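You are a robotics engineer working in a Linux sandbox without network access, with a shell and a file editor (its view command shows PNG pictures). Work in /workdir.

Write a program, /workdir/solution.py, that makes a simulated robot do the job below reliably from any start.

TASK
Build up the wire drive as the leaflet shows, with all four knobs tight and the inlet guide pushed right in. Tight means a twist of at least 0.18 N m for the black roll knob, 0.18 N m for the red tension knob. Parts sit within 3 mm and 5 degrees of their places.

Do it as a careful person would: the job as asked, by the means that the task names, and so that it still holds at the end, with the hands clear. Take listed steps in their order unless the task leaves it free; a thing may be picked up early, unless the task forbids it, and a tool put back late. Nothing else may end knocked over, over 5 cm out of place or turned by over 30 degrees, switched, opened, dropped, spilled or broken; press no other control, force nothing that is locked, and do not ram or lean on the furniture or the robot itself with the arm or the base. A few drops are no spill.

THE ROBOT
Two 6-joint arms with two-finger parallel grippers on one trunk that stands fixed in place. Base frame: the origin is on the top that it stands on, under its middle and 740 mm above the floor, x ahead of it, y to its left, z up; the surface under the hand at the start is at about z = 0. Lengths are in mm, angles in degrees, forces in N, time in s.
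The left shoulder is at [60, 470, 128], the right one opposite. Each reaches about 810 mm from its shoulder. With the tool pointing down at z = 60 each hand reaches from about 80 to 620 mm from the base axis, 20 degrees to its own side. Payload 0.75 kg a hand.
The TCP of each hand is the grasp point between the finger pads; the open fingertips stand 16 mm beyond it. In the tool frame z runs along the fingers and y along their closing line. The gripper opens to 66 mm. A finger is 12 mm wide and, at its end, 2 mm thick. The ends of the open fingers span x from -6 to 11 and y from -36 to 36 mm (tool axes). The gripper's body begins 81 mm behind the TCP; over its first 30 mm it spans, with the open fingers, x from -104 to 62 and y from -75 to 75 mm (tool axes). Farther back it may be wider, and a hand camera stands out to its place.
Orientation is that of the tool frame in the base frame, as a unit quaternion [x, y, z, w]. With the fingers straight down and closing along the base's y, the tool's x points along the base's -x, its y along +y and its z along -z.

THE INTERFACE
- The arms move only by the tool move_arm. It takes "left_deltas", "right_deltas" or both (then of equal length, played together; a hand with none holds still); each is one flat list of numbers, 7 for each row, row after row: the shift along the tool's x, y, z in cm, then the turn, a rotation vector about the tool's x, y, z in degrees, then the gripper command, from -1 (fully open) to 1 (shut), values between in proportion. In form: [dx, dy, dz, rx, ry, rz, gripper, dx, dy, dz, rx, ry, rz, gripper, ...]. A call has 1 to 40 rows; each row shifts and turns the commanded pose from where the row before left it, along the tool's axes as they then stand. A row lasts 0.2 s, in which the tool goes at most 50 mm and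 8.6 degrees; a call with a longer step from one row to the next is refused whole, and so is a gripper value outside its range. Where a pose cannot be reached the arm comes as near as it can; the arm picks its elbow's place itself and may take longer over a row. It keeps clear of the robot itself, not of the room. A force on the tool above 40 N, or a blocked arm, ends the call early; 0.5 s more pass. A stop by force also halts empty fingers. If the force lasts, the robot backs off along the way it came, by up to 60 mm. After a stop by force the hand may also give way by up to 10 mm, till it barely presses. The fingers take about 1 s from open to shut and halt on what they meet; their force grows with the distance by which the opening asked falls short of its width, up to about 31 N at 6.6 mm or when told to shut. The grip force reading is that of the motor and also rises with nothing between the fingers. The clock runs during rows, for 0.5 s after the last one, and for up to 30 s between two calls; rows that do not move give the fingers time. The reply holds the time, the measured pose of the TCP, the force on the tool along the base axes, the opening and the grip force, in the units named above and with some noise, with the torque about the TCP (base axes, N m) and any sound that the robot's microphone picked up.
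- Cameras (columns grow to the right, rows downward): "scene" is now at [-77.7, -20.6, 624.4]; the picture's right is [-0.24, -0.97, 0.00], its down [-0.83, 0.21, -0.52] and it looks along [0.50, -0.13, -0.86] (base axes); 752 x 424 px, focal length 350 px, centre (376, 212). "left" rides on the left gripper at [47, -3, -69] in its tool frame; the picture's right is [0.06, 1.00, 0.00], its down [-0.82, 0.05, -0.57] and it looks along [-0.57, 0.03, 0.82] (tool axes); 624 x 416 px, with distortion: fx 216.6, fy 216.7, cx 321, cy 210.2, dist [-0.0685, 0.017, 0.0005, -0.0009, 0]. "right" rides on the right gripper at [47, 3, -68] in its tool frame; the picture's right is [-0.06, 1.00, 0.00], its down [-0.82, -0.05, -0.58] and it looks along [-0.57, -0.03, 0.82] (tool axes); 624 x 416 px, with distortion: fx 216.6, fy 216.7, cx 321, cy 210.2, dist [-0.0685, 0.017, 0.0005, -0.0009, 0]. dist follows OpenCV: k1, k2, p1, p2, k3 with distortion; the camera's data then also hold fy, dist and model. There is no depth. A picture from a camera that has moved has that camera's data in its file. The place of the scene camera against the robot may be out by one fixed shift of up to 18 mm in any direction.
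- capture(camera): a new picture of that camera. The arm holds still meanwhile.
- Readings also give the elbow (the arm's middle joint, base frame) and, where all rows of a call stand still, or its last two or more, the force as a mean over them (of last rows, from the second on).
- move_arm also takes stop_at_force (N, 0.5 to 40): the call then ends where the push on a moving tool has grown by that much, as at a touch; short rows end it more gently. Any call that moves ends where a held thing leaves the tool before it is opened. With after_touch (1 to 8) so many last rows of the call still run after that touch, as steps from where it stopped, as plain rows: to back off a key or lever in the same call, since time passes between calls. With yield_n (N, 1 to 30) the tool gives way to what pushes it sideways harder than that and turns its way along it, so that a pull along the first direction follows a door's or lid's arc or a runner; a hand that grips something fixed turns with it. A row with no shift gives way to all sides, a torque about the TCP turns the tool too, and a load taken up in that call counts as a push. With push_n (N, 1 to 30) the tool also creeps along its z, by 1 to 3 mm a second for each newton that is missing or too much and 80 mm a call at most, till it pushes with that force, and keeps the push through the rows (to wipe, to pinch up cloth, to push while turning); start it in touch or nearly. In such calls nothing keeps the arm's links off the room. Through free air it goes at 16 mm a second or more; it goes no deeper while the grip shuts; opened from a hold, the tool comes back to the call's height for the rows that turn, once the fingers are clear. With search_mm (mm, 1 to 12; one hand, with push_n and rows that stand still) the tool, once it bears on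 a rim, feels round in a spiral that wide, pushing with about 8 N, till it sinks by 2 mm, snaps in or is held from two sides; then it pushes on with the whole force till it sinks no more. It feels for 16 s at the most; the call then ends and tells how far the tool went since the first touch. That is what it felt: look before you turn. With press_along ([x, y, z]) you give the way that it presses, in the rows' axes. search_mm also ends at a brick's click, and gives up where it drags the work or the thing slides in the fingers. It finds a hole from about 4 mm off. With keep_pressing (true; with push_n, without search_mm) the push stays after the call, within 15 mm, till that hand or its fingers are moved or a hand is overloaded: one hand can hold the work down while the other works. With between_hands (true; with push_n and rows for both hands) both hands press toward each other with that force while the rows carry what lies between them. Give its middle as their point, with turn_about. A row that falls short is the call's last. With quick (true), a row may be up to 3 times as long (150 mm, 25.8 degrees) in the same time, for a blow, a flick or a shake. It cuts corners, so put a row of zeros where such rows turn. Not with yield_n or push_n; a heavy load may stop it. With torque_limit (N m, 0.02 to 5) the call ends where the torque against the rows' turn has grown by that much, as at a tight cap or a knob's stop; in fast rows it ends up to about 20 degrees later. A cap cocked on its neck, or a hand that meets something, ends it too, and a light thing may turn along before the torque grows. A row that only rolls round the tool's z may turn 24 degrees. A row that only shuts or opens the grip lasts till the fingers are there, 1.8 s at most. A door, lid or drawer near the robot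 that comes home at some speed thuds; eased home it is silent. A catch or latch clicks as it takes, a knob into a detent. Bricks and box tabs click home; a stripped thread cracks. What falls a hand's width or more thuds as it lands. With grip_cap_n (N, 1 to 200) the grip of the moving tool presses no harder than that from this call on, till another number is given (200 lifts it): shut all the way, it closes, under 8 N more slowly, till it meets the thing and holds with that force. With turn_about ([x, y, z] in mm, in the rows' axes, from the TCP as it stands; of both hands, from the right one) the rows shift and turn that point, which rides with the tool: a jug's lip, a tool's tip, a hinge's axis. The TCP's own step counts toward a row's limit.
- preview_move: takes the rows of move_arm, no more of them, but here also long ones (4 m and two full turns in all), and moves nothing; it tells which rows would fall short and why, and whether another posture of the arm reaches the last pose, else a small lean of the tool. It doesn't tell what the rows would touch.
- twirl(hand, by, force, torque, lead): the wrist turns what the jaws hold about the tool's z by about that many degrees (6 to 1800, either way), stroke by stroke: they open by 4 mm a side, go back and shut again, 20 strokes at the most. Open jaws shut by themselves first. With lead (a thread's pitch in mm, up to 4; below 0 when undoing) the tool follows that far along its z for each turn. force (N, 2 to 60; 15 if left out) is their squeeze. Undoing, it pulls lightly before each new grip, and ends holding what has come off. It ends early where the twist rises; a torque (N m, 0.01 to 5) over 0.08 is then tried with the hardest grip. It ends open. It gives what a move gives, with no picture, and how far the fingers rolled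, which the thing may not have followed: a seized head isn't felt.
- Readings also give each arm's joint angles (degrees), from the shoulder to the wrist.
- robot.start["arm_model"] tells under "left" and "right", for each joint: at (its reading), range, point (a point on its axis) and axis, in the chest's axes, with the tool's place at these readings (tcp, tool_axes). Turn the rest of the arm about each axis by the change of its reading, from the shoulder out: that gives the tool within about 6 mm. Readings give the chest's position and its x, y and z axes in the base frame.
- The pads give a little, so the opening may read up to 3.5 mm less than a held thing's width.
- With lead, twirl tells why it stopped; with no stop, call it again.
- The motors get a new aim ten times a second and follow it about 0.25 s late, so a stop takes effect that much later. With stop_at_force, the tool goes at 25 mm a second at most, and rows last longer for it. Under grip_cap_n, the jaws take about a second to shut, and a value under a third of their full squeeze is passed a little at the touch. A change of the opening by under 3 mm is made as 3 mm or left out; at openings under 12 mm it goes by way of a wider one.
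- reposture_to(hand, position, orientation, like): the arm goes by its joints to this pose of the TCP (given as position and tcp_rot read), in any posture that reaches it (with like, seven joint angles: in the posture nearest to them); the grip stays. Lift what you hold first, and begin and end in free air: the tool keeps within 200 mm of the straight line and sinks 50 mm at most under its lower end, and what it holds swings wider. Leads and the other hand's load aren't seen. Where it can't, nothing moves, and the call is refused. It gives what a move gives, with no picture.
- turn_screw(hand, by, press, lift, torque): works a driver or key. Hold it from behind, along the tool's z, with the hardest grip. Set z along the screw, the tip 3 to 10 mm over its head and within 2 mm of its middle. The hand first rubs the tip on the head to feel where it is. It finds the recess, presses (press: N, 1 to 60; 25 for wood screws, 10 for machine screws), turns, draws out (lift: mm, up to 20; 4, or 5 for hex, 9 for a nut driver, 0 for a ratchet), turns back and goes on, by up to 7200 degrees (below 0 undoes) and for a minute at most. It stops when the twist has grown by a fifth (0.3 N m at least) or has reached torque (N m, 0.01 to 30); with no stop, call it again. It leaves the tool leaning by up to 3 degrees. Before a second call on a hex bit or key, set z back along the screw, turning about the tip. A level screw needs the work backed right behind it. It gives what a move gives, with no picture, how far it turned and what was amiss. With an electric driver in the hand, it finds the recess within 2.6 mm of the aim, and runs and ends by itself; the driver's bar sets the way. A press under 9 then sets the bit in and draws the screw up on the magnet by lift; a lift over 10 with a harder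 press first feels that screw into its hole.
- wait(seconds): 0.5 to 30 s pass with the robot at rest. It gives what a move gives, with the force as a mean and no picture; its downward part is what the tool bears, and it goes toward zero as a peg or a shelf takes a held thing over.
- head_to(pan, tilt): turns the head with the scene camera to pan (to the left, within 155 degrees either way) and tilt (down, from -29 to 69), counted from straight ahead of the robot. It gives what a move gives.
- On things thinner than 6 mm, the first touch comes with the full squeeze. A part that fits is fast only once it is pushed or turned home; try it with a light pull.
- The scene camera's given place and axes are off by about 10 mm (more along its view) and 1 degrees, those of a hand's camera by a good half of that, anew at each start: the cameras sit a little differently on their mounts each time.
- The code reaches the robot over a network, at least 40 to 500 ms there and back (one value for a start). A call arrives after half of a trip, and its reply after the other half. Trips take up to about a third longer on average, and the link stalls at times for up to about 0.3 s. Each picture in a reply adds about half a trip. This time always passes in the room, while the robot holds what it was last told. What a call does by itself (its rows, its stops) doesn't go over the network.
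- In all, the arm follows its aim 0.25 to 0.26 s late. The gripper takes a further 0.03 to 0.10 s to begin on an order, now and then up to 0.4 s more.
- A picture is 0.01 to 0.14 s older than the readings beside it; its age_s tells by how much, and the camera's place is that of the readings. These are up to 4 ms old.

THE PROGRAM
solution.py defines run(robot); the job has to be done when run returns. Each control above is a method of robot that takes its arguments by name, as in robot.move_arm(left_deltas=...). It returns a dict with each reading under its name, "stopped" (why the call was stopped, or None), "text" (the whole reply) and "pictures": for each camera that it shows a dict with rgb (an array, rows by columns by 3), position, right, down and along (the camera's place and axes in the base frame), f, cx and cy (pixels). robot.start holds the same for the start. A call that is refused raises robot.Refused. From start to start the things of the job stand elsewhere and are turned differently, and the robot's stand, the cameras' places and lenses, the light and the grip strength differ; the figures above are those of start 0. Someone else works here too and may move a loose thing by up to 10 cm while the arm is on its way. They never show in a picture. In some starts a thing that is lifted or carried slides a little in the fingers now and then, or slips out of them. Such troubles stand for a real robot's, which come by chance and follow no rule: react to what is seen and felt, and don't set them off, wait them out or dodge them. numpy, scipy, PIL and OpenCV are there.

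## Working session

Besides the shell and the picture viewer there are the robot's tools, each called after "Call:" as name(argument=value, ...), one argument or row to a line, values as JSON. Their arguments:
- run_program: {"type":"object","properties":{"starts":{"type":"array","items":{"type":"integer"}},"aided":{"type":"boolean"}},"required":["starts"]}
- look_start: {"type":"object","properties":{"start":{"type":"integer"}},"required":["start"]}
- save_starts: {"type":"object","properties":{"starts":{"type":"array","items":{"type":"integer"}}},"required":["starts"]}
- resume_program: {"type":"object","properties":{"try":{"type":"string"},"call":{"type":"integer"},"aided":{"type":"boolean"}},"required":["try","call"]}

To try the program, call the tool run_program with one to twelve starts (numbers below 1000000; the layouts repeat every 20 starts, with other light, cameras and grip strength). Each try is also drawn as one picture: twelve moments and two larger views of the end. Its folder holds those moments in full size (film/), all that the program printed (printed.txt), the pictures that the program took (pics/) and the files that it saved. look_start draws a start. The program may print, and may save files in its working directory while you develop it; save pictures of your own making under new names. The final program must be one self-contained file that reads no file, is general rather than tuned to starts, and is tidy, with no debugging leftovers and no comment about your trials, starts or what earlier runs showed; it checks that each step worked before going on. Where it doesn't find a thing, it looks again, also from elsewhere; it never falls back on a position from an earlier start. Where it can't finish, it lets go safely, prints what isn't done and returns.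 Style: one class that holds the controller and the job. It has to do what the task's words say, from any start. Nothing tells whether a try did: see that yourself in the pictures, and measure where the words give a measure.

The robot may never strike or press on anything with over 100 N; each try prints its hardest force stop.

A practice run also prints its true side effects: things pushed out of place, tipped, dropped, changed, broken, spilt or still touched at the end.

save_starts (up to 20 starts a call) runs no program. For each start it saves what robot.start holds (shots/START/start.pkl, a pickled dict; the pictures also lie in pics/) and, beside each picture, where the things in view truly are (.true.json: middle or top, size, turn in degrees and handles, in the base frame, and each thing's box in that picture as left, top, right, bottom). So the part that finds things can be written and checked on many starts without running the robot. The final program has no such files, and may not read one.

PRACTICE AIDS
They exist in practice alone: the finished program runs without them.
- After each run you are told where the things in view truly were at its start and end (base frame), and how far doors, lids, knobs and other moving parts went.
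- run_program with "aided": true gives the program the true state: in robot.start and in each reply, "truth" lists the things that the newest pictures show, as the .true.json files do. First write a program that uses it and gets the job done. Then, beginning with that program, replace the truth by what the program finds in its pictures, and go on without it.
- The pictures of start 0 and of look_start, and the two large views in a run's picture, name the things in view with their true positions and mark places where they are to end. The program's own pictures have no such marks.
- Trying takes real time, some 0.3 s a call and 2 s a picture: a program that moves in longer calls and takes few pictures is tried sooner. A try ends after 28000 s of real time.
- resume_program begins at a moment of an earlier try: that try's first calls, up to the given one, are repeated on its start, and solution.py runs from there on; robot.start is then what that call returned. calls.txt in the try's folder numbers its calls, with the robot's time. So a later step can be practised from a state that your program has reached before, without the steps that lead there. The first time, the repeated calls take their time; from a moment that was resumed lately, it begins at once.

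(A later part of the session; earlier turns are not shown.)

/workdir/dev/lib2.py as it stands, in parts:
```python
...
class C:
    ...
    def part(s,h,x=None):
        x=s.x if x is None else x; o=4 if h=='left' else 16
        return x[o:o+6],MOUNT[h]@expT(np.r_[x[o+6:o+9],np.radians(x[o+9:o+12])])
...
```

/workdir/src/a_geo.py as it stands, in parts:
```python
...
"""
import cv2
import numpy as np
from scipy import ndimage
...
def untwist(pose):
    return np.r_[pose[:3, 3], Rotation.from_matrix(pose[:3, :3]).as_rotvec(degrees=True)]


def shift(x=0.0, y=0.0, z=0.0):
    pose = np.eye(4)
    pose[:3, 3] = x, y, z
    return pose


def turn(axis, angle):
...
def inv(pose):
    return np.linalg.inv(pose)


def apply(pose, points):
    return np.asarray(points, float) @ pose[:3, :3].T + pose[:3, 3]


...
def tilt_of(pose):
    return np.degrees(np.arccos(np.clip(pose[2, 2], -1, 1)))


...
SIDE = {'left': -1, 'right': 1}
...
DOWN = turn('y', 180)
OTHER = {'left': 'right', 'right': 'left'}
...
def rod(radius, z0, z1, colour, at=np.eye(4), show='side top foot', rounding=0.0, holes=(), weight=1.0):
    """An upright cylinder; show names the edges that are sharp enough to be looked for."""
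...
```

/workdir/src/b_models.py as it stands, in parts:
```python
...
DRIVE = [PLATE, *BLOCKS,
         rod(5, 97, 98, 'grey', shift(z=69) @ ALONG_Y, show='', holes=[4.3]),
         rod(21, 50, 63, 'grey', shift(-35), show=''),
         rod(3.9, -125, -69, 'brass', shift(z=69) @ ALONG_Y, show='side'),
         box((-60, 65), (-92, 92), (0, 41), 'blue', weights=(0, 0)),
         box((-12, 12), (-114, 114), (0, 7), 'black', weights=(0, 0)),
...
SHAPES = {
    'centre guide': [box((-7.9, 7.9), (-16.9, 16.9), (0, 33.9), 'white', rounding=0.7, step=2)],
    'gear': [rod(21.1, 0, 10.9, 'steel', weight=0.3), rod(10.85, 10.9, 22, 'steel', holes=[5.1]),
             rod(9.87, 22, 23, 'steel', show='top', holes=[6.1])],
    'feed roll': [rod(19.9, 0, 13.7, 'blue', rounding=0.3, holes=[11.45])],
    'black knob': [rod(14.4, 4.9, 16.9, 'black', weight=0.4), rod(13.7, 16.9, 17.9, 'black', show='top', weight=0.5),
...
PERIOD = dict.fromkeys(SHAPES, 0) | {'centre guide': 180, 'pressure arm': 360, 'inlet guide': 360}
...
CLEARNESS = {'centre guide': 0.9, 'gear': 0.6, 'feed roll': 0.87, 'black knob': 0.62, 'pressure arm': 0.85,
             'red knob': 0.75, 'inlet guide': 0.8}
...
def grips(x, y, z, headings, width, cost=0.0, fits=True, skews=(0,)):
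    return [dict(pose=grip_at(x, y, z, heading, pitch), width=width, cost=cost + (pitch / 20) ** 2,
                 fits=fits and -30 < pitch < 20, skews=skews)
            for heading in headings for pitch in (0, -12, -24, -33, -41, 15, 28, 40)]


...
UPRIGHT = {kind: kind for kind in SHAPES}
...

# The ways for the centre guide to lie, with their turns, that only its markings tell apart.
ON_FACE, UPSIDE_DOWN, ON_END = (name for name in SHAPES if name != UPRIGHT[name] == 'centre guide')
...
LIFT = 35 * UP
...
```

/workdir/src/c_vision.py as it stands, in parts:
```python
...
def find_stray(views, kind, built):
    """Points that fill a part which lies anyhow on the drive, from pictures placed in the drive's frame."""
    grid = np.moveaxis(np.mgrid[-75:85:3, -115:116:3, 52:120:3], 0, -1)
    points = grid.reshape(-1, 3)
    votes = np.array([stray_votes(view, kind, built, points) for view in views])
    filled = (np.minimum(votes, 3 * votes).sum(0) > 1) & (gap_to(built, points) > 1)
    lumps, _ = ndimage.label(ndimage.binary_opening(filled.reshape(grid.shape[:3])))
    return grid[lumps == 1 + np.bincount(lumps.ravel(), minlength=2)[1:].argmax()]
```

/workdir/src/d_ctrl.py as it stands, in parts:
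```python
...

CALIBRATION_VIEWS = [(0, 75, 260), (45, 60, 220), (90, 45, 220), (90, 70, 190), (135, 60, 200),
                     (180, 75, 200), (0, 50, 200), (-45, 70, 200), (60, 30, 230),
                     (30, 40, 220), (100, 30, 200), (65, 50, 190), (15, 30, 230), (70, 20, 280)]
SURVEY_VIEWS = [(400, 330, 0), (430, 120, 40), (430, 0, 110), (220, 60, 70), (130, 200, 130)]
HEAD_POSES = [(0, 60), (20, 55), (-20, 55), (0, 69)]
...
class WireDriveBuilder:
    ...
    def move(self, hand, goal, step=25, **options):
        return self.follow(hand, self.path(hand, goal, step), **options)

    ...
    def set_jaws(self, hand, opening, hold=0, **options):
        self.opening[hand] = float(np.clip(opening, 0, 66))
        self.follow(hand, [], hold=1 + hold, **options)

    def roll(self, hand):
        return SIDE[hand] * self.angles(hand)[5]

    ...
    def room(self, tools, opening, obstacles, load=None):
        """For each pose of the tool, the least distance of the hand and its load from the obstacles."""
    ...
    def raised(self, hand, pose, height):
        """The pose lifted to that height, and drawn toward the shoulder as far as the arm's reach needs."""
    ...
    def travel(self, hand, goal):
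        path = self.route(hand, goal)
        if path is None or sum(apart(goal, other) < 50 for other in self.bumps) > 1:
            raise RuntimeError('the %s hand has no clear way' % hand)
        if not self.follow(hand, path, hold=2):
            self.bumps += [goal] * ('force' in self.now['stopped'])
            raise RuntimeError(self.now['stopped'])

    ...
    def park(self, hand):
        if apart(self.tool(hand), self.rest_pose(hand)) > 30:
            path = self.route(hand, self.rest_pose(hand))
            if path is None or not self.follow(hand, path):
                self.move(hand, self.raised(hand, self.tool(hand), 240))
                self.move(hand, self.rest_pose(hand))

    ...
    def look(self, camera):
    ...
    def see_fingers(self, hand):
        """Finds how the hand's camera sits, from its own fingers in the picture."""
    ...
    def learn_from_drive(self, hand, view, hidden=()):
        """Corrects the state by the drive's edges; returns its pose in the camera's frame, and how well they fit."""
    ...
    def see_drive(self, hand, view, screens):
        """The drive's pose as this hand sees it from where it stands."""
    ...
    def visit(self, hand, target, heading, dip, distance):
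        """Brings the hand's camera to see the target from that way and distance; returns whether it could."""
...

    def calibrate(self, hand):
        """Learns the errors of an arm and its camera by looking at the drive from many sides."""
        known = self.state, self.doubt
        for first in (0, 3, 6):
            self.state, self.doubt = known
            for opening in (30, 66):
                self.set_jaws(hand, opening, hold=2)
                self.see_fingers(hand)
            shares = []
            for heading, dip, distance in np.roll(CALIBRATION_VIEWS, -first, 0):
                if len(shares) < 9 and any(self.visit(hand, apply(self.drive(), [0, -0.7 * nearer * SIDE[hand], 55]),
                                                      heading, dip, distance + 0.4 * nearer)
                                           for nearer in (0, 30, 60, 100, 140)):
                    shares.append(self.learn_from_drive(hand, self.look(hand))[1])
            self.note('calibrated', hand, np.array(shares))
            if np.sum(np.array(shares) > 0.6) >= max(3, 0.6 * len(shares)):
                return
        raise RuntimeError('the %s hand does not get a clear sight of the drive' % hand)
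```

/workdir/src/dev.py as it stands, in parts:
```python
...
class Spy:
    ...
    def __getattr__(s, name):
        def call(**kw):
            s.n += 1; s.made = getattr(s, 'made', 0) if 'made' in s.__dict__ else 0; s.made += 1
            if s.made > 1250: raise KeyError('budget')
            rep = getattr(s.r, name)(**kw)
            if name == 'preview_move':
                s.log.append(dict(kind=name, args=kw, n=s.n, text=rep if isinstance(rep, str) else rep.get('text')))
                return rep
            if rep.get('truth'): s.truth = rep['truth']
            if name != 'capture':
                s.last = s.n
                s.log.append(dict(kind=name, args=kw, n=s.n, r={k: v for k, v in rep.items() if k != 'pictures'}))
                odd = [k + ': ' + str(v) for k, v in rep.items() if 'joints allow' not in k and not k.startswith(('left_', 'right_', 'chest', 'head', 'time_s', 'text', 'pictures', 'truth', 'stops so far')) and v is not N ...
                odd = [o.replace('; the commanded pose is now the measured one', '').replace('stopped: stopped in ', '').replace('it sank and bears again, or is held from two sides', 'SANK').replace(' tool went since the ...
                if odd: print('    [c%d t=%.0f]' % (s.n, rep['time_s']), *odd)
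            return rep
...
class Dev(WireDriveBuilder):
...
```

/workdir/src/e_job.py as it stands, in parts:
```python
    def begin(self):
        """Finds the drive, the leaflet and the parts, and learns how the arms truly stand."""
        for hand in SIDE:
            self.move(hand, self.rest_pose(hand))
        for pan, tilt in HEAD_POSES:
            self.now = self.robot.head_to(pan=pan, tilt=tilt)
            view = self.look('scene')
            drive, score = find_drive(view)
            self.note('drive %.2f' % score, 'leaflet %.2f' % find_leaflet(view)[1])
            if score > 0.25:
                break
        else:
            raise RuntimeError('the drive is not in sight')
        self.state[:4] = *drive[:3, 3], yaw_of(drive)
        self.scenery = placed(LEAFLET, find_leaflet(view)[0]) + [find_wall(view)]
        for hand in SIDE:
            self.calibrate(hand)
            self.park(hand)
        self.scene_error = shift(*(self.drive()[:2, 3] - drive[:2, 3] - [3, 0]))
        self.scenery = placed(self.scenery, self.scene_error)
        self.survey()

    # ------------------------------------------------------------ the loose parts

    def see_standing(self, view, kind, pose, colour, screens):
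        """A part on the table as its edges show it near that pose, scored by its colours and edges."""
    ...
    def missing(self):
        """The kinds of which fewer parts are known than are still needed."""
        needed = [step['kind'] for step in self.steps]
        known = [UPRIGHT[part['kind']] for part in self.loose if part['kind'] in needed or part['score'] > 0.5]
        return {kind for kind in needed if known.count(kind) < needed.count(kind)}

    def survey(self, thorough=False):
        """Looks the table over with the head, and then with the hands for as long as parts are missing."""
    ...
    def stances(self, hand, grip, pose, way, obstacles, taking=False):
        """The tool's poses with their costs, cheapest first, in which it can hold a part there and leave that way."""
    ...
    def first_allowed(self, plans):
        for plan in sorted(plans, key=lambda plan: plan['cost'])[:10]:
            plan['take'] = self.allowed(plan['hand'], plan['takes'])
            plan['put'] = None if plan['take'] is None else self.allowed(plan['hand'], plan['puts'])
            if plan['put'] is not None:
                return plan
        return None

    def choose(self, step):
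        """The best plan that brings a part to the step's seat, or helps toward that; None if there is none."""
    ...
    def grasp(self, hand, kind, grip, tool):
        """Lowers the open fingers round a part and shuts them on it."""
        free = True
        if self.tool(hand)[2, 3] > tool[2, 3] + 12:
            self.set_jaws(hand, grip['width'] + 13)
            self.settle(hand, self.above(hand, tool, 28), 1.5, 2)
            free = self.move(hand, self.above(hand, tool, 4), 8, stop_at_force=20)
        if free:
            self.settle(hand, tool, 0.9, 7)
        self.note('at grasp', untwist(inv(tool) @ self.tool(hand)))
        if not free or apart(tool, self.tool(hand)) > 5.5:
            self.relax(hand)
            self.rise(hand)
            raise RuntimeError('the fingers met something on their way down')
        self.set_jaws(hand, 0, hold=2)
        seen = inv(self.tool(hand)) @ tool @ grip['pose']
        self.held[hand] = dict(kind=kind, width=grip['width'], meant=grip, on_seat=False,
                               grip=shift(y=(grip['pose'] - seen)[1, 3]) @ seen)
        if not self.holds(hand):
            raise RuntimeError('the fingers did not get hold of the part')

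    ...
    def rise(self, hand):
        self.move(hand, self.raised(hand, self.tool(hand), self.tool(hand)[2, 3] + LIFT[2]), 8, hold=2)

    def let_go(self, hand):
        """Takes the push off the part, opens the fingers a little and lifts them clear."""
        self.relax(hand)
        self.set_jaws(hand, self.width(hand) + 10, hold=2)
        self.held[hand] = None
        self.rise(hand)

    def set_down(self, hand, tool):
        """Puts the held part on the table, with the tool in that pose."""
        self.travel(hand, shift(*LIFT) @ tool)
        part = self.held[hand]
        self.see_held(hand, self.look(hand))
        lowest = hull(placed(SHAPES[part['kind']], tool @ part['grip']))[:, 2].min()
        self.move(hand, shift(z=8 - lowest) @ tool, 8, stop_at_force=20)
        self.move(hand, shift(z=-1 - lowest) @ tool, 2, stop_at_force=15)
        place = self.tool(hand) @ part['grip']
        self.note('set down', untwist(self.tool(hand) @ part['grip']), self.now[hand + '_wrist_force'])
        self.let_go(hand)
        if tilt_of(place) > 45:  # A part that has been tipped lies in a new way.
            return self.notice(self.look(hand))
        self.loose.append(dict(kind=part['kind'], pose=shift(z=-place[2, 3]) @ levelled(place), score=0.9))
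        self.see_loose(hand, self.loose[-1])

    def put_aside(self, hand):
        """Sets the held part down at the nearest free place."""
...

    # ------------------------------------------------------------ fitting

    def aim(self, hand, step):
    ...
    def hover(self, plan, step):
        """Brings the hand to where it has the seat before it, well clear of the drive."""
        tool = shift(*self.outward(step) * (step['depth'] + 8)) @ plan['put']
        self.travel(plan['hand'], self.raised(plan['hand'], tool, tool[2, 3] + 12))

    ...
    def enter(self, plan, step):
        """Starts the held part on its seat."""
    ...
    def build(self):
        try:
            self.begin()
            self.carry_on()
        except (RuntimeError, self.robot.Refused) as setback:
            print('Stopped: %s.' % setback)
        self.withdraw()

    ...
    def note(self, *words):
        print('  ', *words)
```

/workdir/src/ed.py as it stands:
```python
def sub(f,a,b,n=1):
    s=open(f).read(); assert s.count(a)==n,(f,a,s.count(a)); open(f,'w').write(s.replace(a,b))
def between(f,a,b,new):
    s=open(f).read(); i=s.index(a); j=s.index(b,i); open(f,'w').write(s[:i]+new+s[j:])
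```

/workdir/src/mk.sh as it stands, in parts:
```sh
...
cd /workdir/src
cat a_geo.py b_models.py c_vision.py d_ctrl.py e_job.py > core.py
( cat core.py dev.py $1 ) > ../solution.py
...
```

View /workdir/v/a.png

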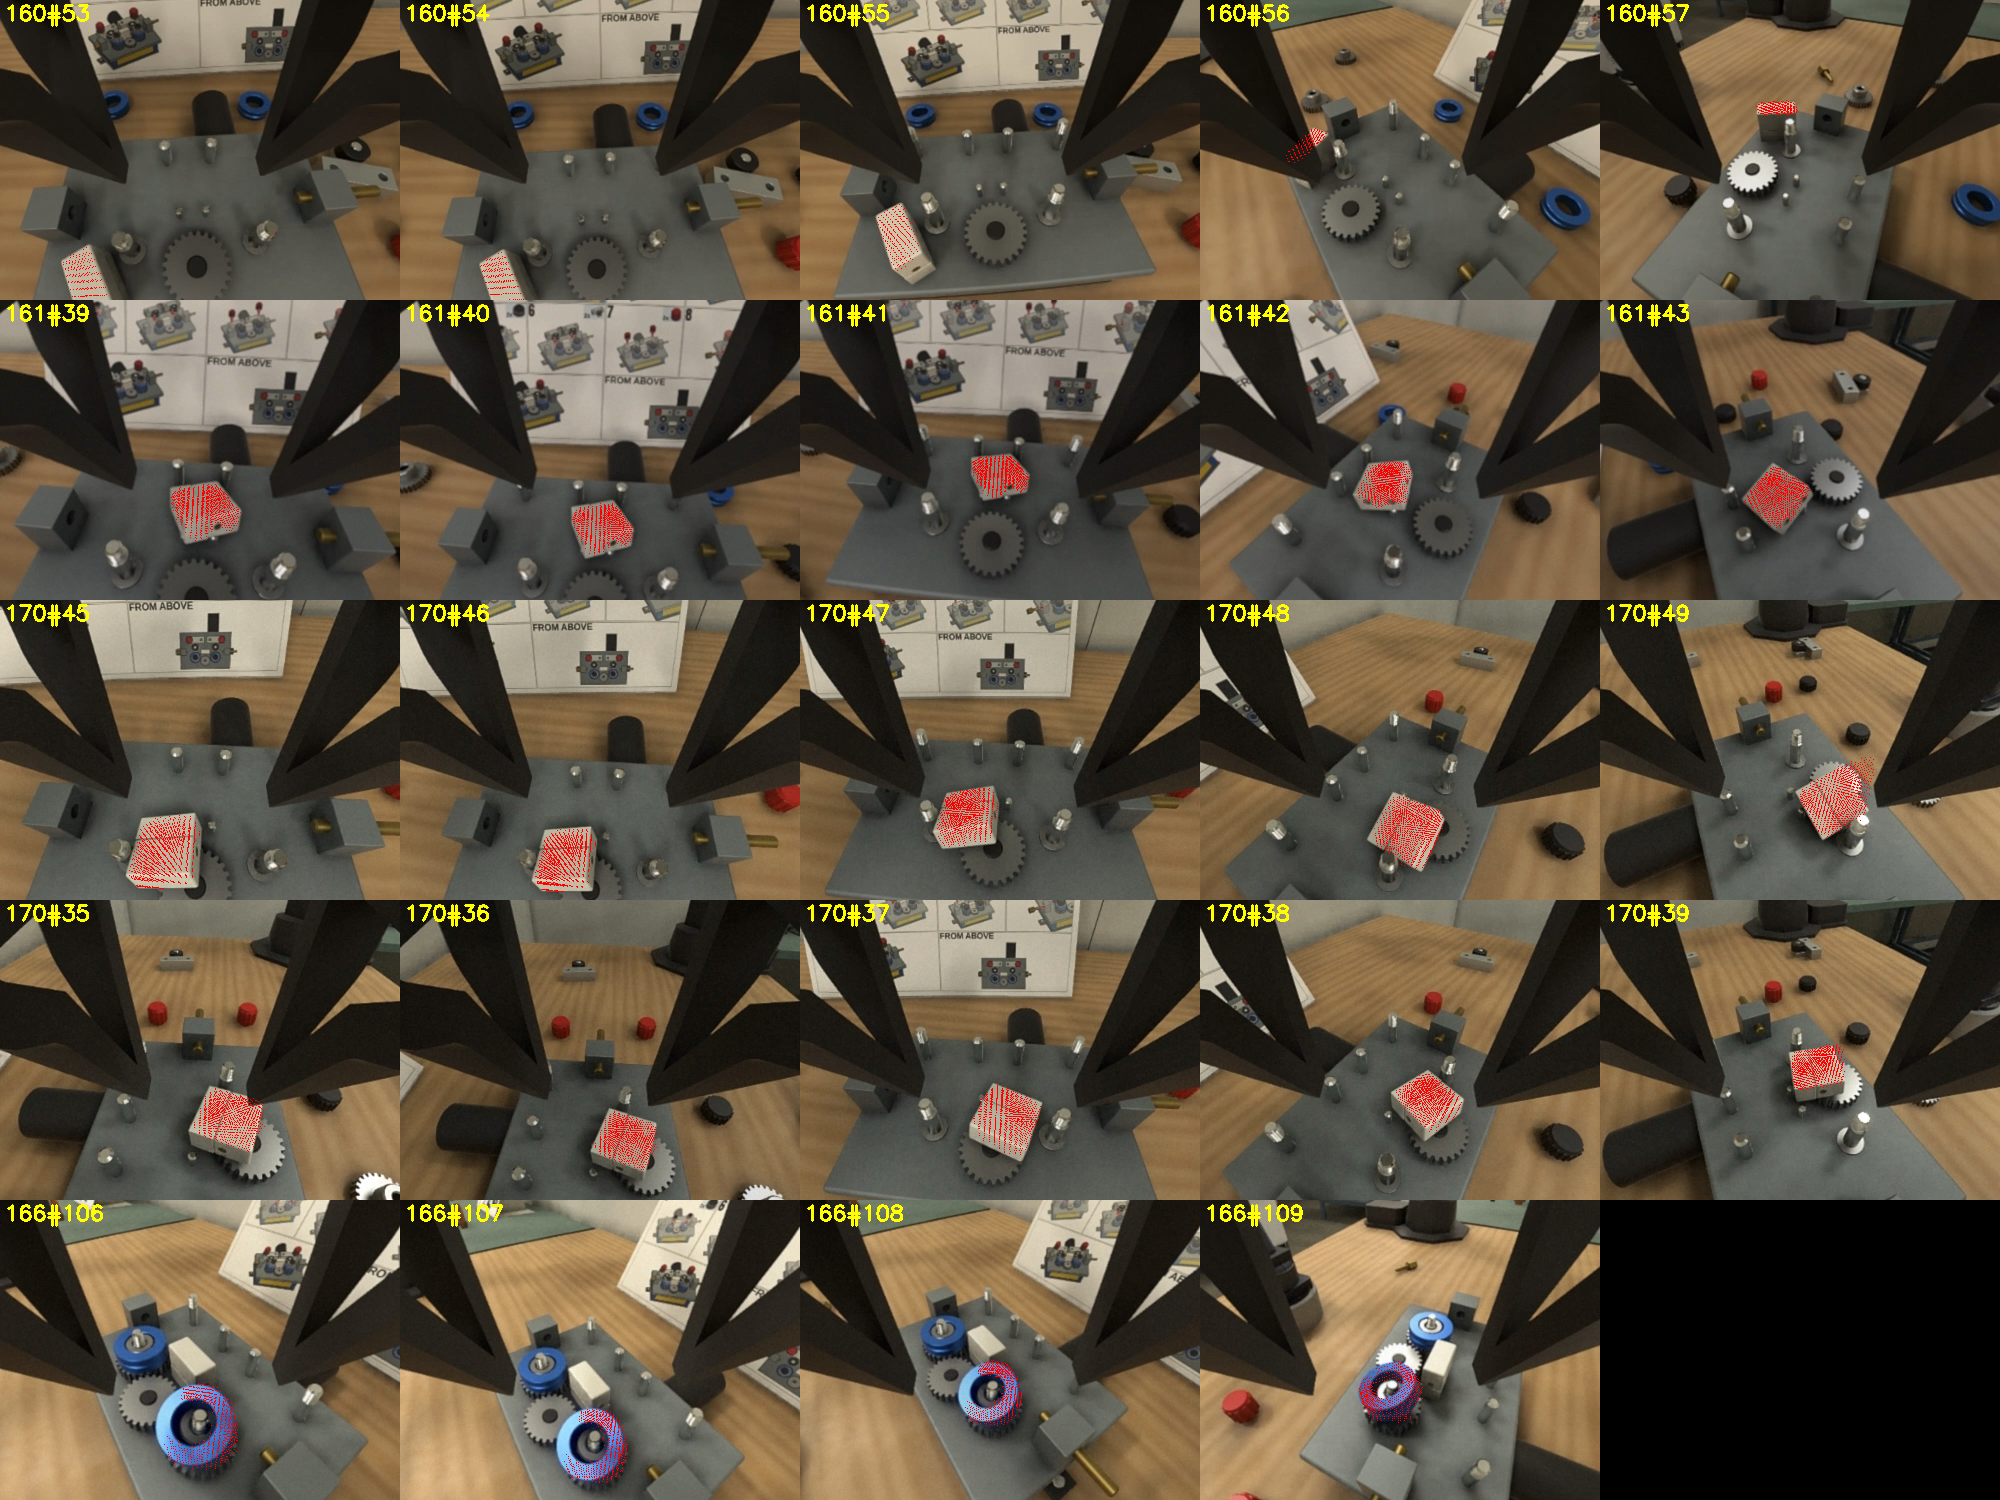

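```bash
cd /workdir/src; cat res.py rx.py; python - <<'E'
from ed import *
sub('c_vision.py','np.minimum(votes, 3 * votes).sum(0) > 1)','np.minimum(votes, 2 * votes).sum(0) > 1.5)')
sub('b_models.py','''# The ways for the centre guide to lie''','''# A part that lies anyhow on the drive is handled as a mere lump.
LUMP = 'lump'
UPRIGHT[LUMP], SHAPES[LUMP], CLEARNESS[LUMP], PERIOD[LUMP] = LUMP, [rod(22, 0, 25, 'grey', show='')], 1, 0

# The ways for the centre guide to lie''')
between('d_ctrl.py','''    def calibrate(self, hand):''','''            self.note('calibrated''','''    def tour(self, hand, first=0):
        """Takes the hand round the drive, and yields its pictures from nine sides."""
        taken = 0
        for heading, dip, distance in np.roll(TOUR_VIEWS, -first, 0):
            if taken < 9 and any(self.visit(hand, apply(self.drive(), [0, -0.7 * nearer * SIDE[hand], 55]),
                                            heading, dip, distance + 0.4 * nearer) for nearer in (0, 30, 60, 100, 140)):
                taken += 1
                yield self.look(hand)

    def calibrate(self, hand):
        """Learns the errors of an arm and its camera by looking at the drive from many sides."""
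        known = self.state, self.doubt
        for first in (0, 3, 6):
            self.state, self.doubt = known
            for opening in (30, 66):
                self.set_jaws(hand, opening, hold=2)
                self.see_fingers(hand)
            shares = [self.learn_from_drive(hand, view)[1] for view in self.tour(hand, first)]
''')
between('d_ctrl.py','CALIBRATION_VIEWS = [','SURVEY_VIEWS','''TOUR_VIEWS = [(0, 75, 260), (45, 60, 220), (90, 45, 220), (90, 70, 190), (135, 60, 200), (180, 75, 200), (0, 50, 200),
              (-45, 70, 200), (60, 30, 230), (30, 40, 220), (100, 30, 200), (65, 50, 190), (15, 30, 230), (70, 20, 280)]
''')
sub('e_job.py','''        self.held[hand] = dict(kind=kind, width=grip['width'], meant=grip, on_seat=False,
''','''        width = max(12, self.width(hand)) if kind == LUMP else grip['width']
        self.held[hand] = dict(kind=kind, width=width, meant=grip, on_seat=False,
''')
sub('e_job.py','''        if tilt_of(place) > 45:  # A part that has been tipped lies in a new way.''','''        if tilt_of(place) > 45 or part['kind'] == LUMP:  # The part now lies in a new way.''')
sub('e_job.py','''    # ------------------------------------------------------------ fitting
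''','''    def lump_plans(self, lump):
        """Plans that take a lump, given by its points in the drive's frame, across a narrow place near its middle."""
        plans, obstacles = [], self.obstacles()
        for heading, along in product(range(0, 180, 15), (0, -10, 10, -20, 20)):
            pose = shift(*lump.mean(0)[:2], lump[:, 2].min() - 2) @ turn('z', heading) @ shift(along)
            points = apply(inv(pose), lump)
            strip = points[abs(points[:, 0]) < 10]
            if len(strip) < 0.25 * len(lump) or np.ptp(strip[:, 1]) > 50:
                continue
            pose, width = self.drive() @ pose @ shift(y=strip[:, 1].max() - np.ptp(strip[:, 1]) / 2), np.ptp(strip[:, 1])
            for hand, depth in product(SIDE, (8, 3)):
                for grip in grips(0, 0, max(2.5, strip[:, 2].mean() - depth), [0], width + 2)[:3]:
                    takes = [(cost, tool) for cost, tool in self.stances(hand, dict(grip, spin=180), pose, LIFT, obstacles)
                             if self.room([tool], width - 6, obstacles)[0] > 0]
                    cost = grip['cost'] + abs(along) / 6 + width / 4 - depth / 3
                    plans += [dict(hand=hand, grip=dict(grip, spin=15), takes=takes, puts=takes, cost=cost + takes[0][0])] if takes else []
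        return plans

    def clear_drive(self, kind):
        """Looks the drive over for a part that has fallen onto it, and sets it on the table; returns whether it did."""
        hand, views = 'left' if self.state[1] > 0 else 'right', []
        self.park(OTHER[hand])
        self.set_jaws(hand, 66)
        for view in self.tour(hand):
            drive = self.see_drive(hand, view, [])
            views.append(dict(view, pose=inv(drive) @ view['pose']))
        lump = find_stray(views, kind, DRIVE + self.fitted)
        self.note('lump', len(lump), lump.mean(0) if len(lump) else '', np.ptp(lump, axis=0) if len(lump) else '')
        plan = self.first_allowed(self.lump_plans(lump)) if len(lump) > 50 else None
        if plan is None:
            return False
        hand, tool = plan['hand'], plan['take']
        self.note('lump plan', hand, 'cost %.1f' % plan['cost'], 'w %.0f' % plan['grip']['width'], untwist(inv(self.drive()) @ tool @ DOWN))
        self.tried.append(tool)
        self.travel(hand, shift(*LIFT) @ tool)
        self.set_jaws(hand, 66)
        tool = inv(self.drive()) @ tool
        self.grasp(hand, LUMP, plan['grip'], self.see_drive(hand, self.look(hand), []) @ tool)
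        self.note('lump held', self.width(hand))
        self.rise(hand)
        self.put_aside(hand)
        return True

    # ------------------------------------------------------------ fitting
''')
sub('e_job.py','''                self.survey()
            plan = self.choose(step)
''','''                self.survey()
            if step['kind'] in self.missing() & self.troubled and self.clear_drive(step['kind']):
                continue
            plan = self.choose(step)
''')
sub('a_geo.py','import cv2\n','from itertools import product\n\nimport cv2\n')
E
cat > e8.py <<'E'
def experiment(b):
    rng = np.random.default_rng(int(abs(sum(b.now['left_position'])) * 10) + SEED); enter = Dev.enter; done = set()
    def dropping(s, plan, step):
        n = 12 - len(s.steps); hand = plan['hand']
        if n in WHICH and n not in done:
            done.add(n); s.hover(plan, step)
            if n == 11: s.travel(hand, s.raised(hand, shift(0, -70) @ s.tool(hand), 135))
            s.move(hand, s.raised(hand, shift(*rng.uniform(-22, 22, 2), 0) @ s.tool(hand), 125))
            print('INJECTED', step['kind'], (inv(s.drive()) @ s.tool(hand))[:3, 3].round(), 'c%d' % s.robot.n)
            s.set_jaws(hand, s.width(hand) + 6, hold=3); s.set_jaws(hand, 0); s.tag = step['kind']
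            raise RuntimeError('dropped')
        return enter(s, plan, step)
    def lump_plans(s, lump):
        s.log.append(dict(kind='lump', lump=lump)); return WireDriveBuilder.lump_plans(s, lump)
    Dev.enter, Dev.lump_plans = dropping, lump_plans
    Dev.screw_home = lambda s, plan, step: s.let_go(plan['hand'])
    WHICH = set(rng.choice(12, 4, replace=False)); print(WHICH)
    b.build()
SEED = 0
E
sed -i 's/s.made > 1250/s.made > 2200/' dev.py; ./mk.sh e8.py
```

```text
import sys,pickle,base64,os
run,label=sys.argv[1],int(sys.argv[2]); body=sys.argv[3] if len(sys.argv)>3 else 'b.carry_on(); b.withdraw()'
e=[e for e in pickle.load(open(f'/workdir/runs/{run}/log.pkl','rb')) if e['kind']=='snap' and e['label']==label][-1]
open('/workdir/src/er.py','w').write("def experiment(b):\n    b.restore(%r, %d)\n    %s\n"%(base64.b64encode(e['data']).decode(),e['call'],body))
os.system('/workdir/src/mk.sh er.py'); print('resume',run,'call',e['call'])
import sys,pickle,base64,os
# rx.py RUN LABEL CALL file : experiment body from file, builder state from the snap
run,label,call=sys.argv[1],int(sys.argv[2]),int(sys.argv[3]); body=open(sys.argv[4]).read()
L=pickle.load(open(f'/workdir/runs/{run}/log.pkl','rb'))
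e=[e for e in L if e['kind']=='snap' and e['label']==label][-1]
open('/workdir/src/er.py','w').write("def experiment(b):\n    b.restore(%r, %d)\n%s\n"%(base64.b64encode(e['data']).decode(),call,''.join('    '+l+'\n' for l in body.split('\n'))))
os.system('/workdir/src/mk.sh er.py')
```

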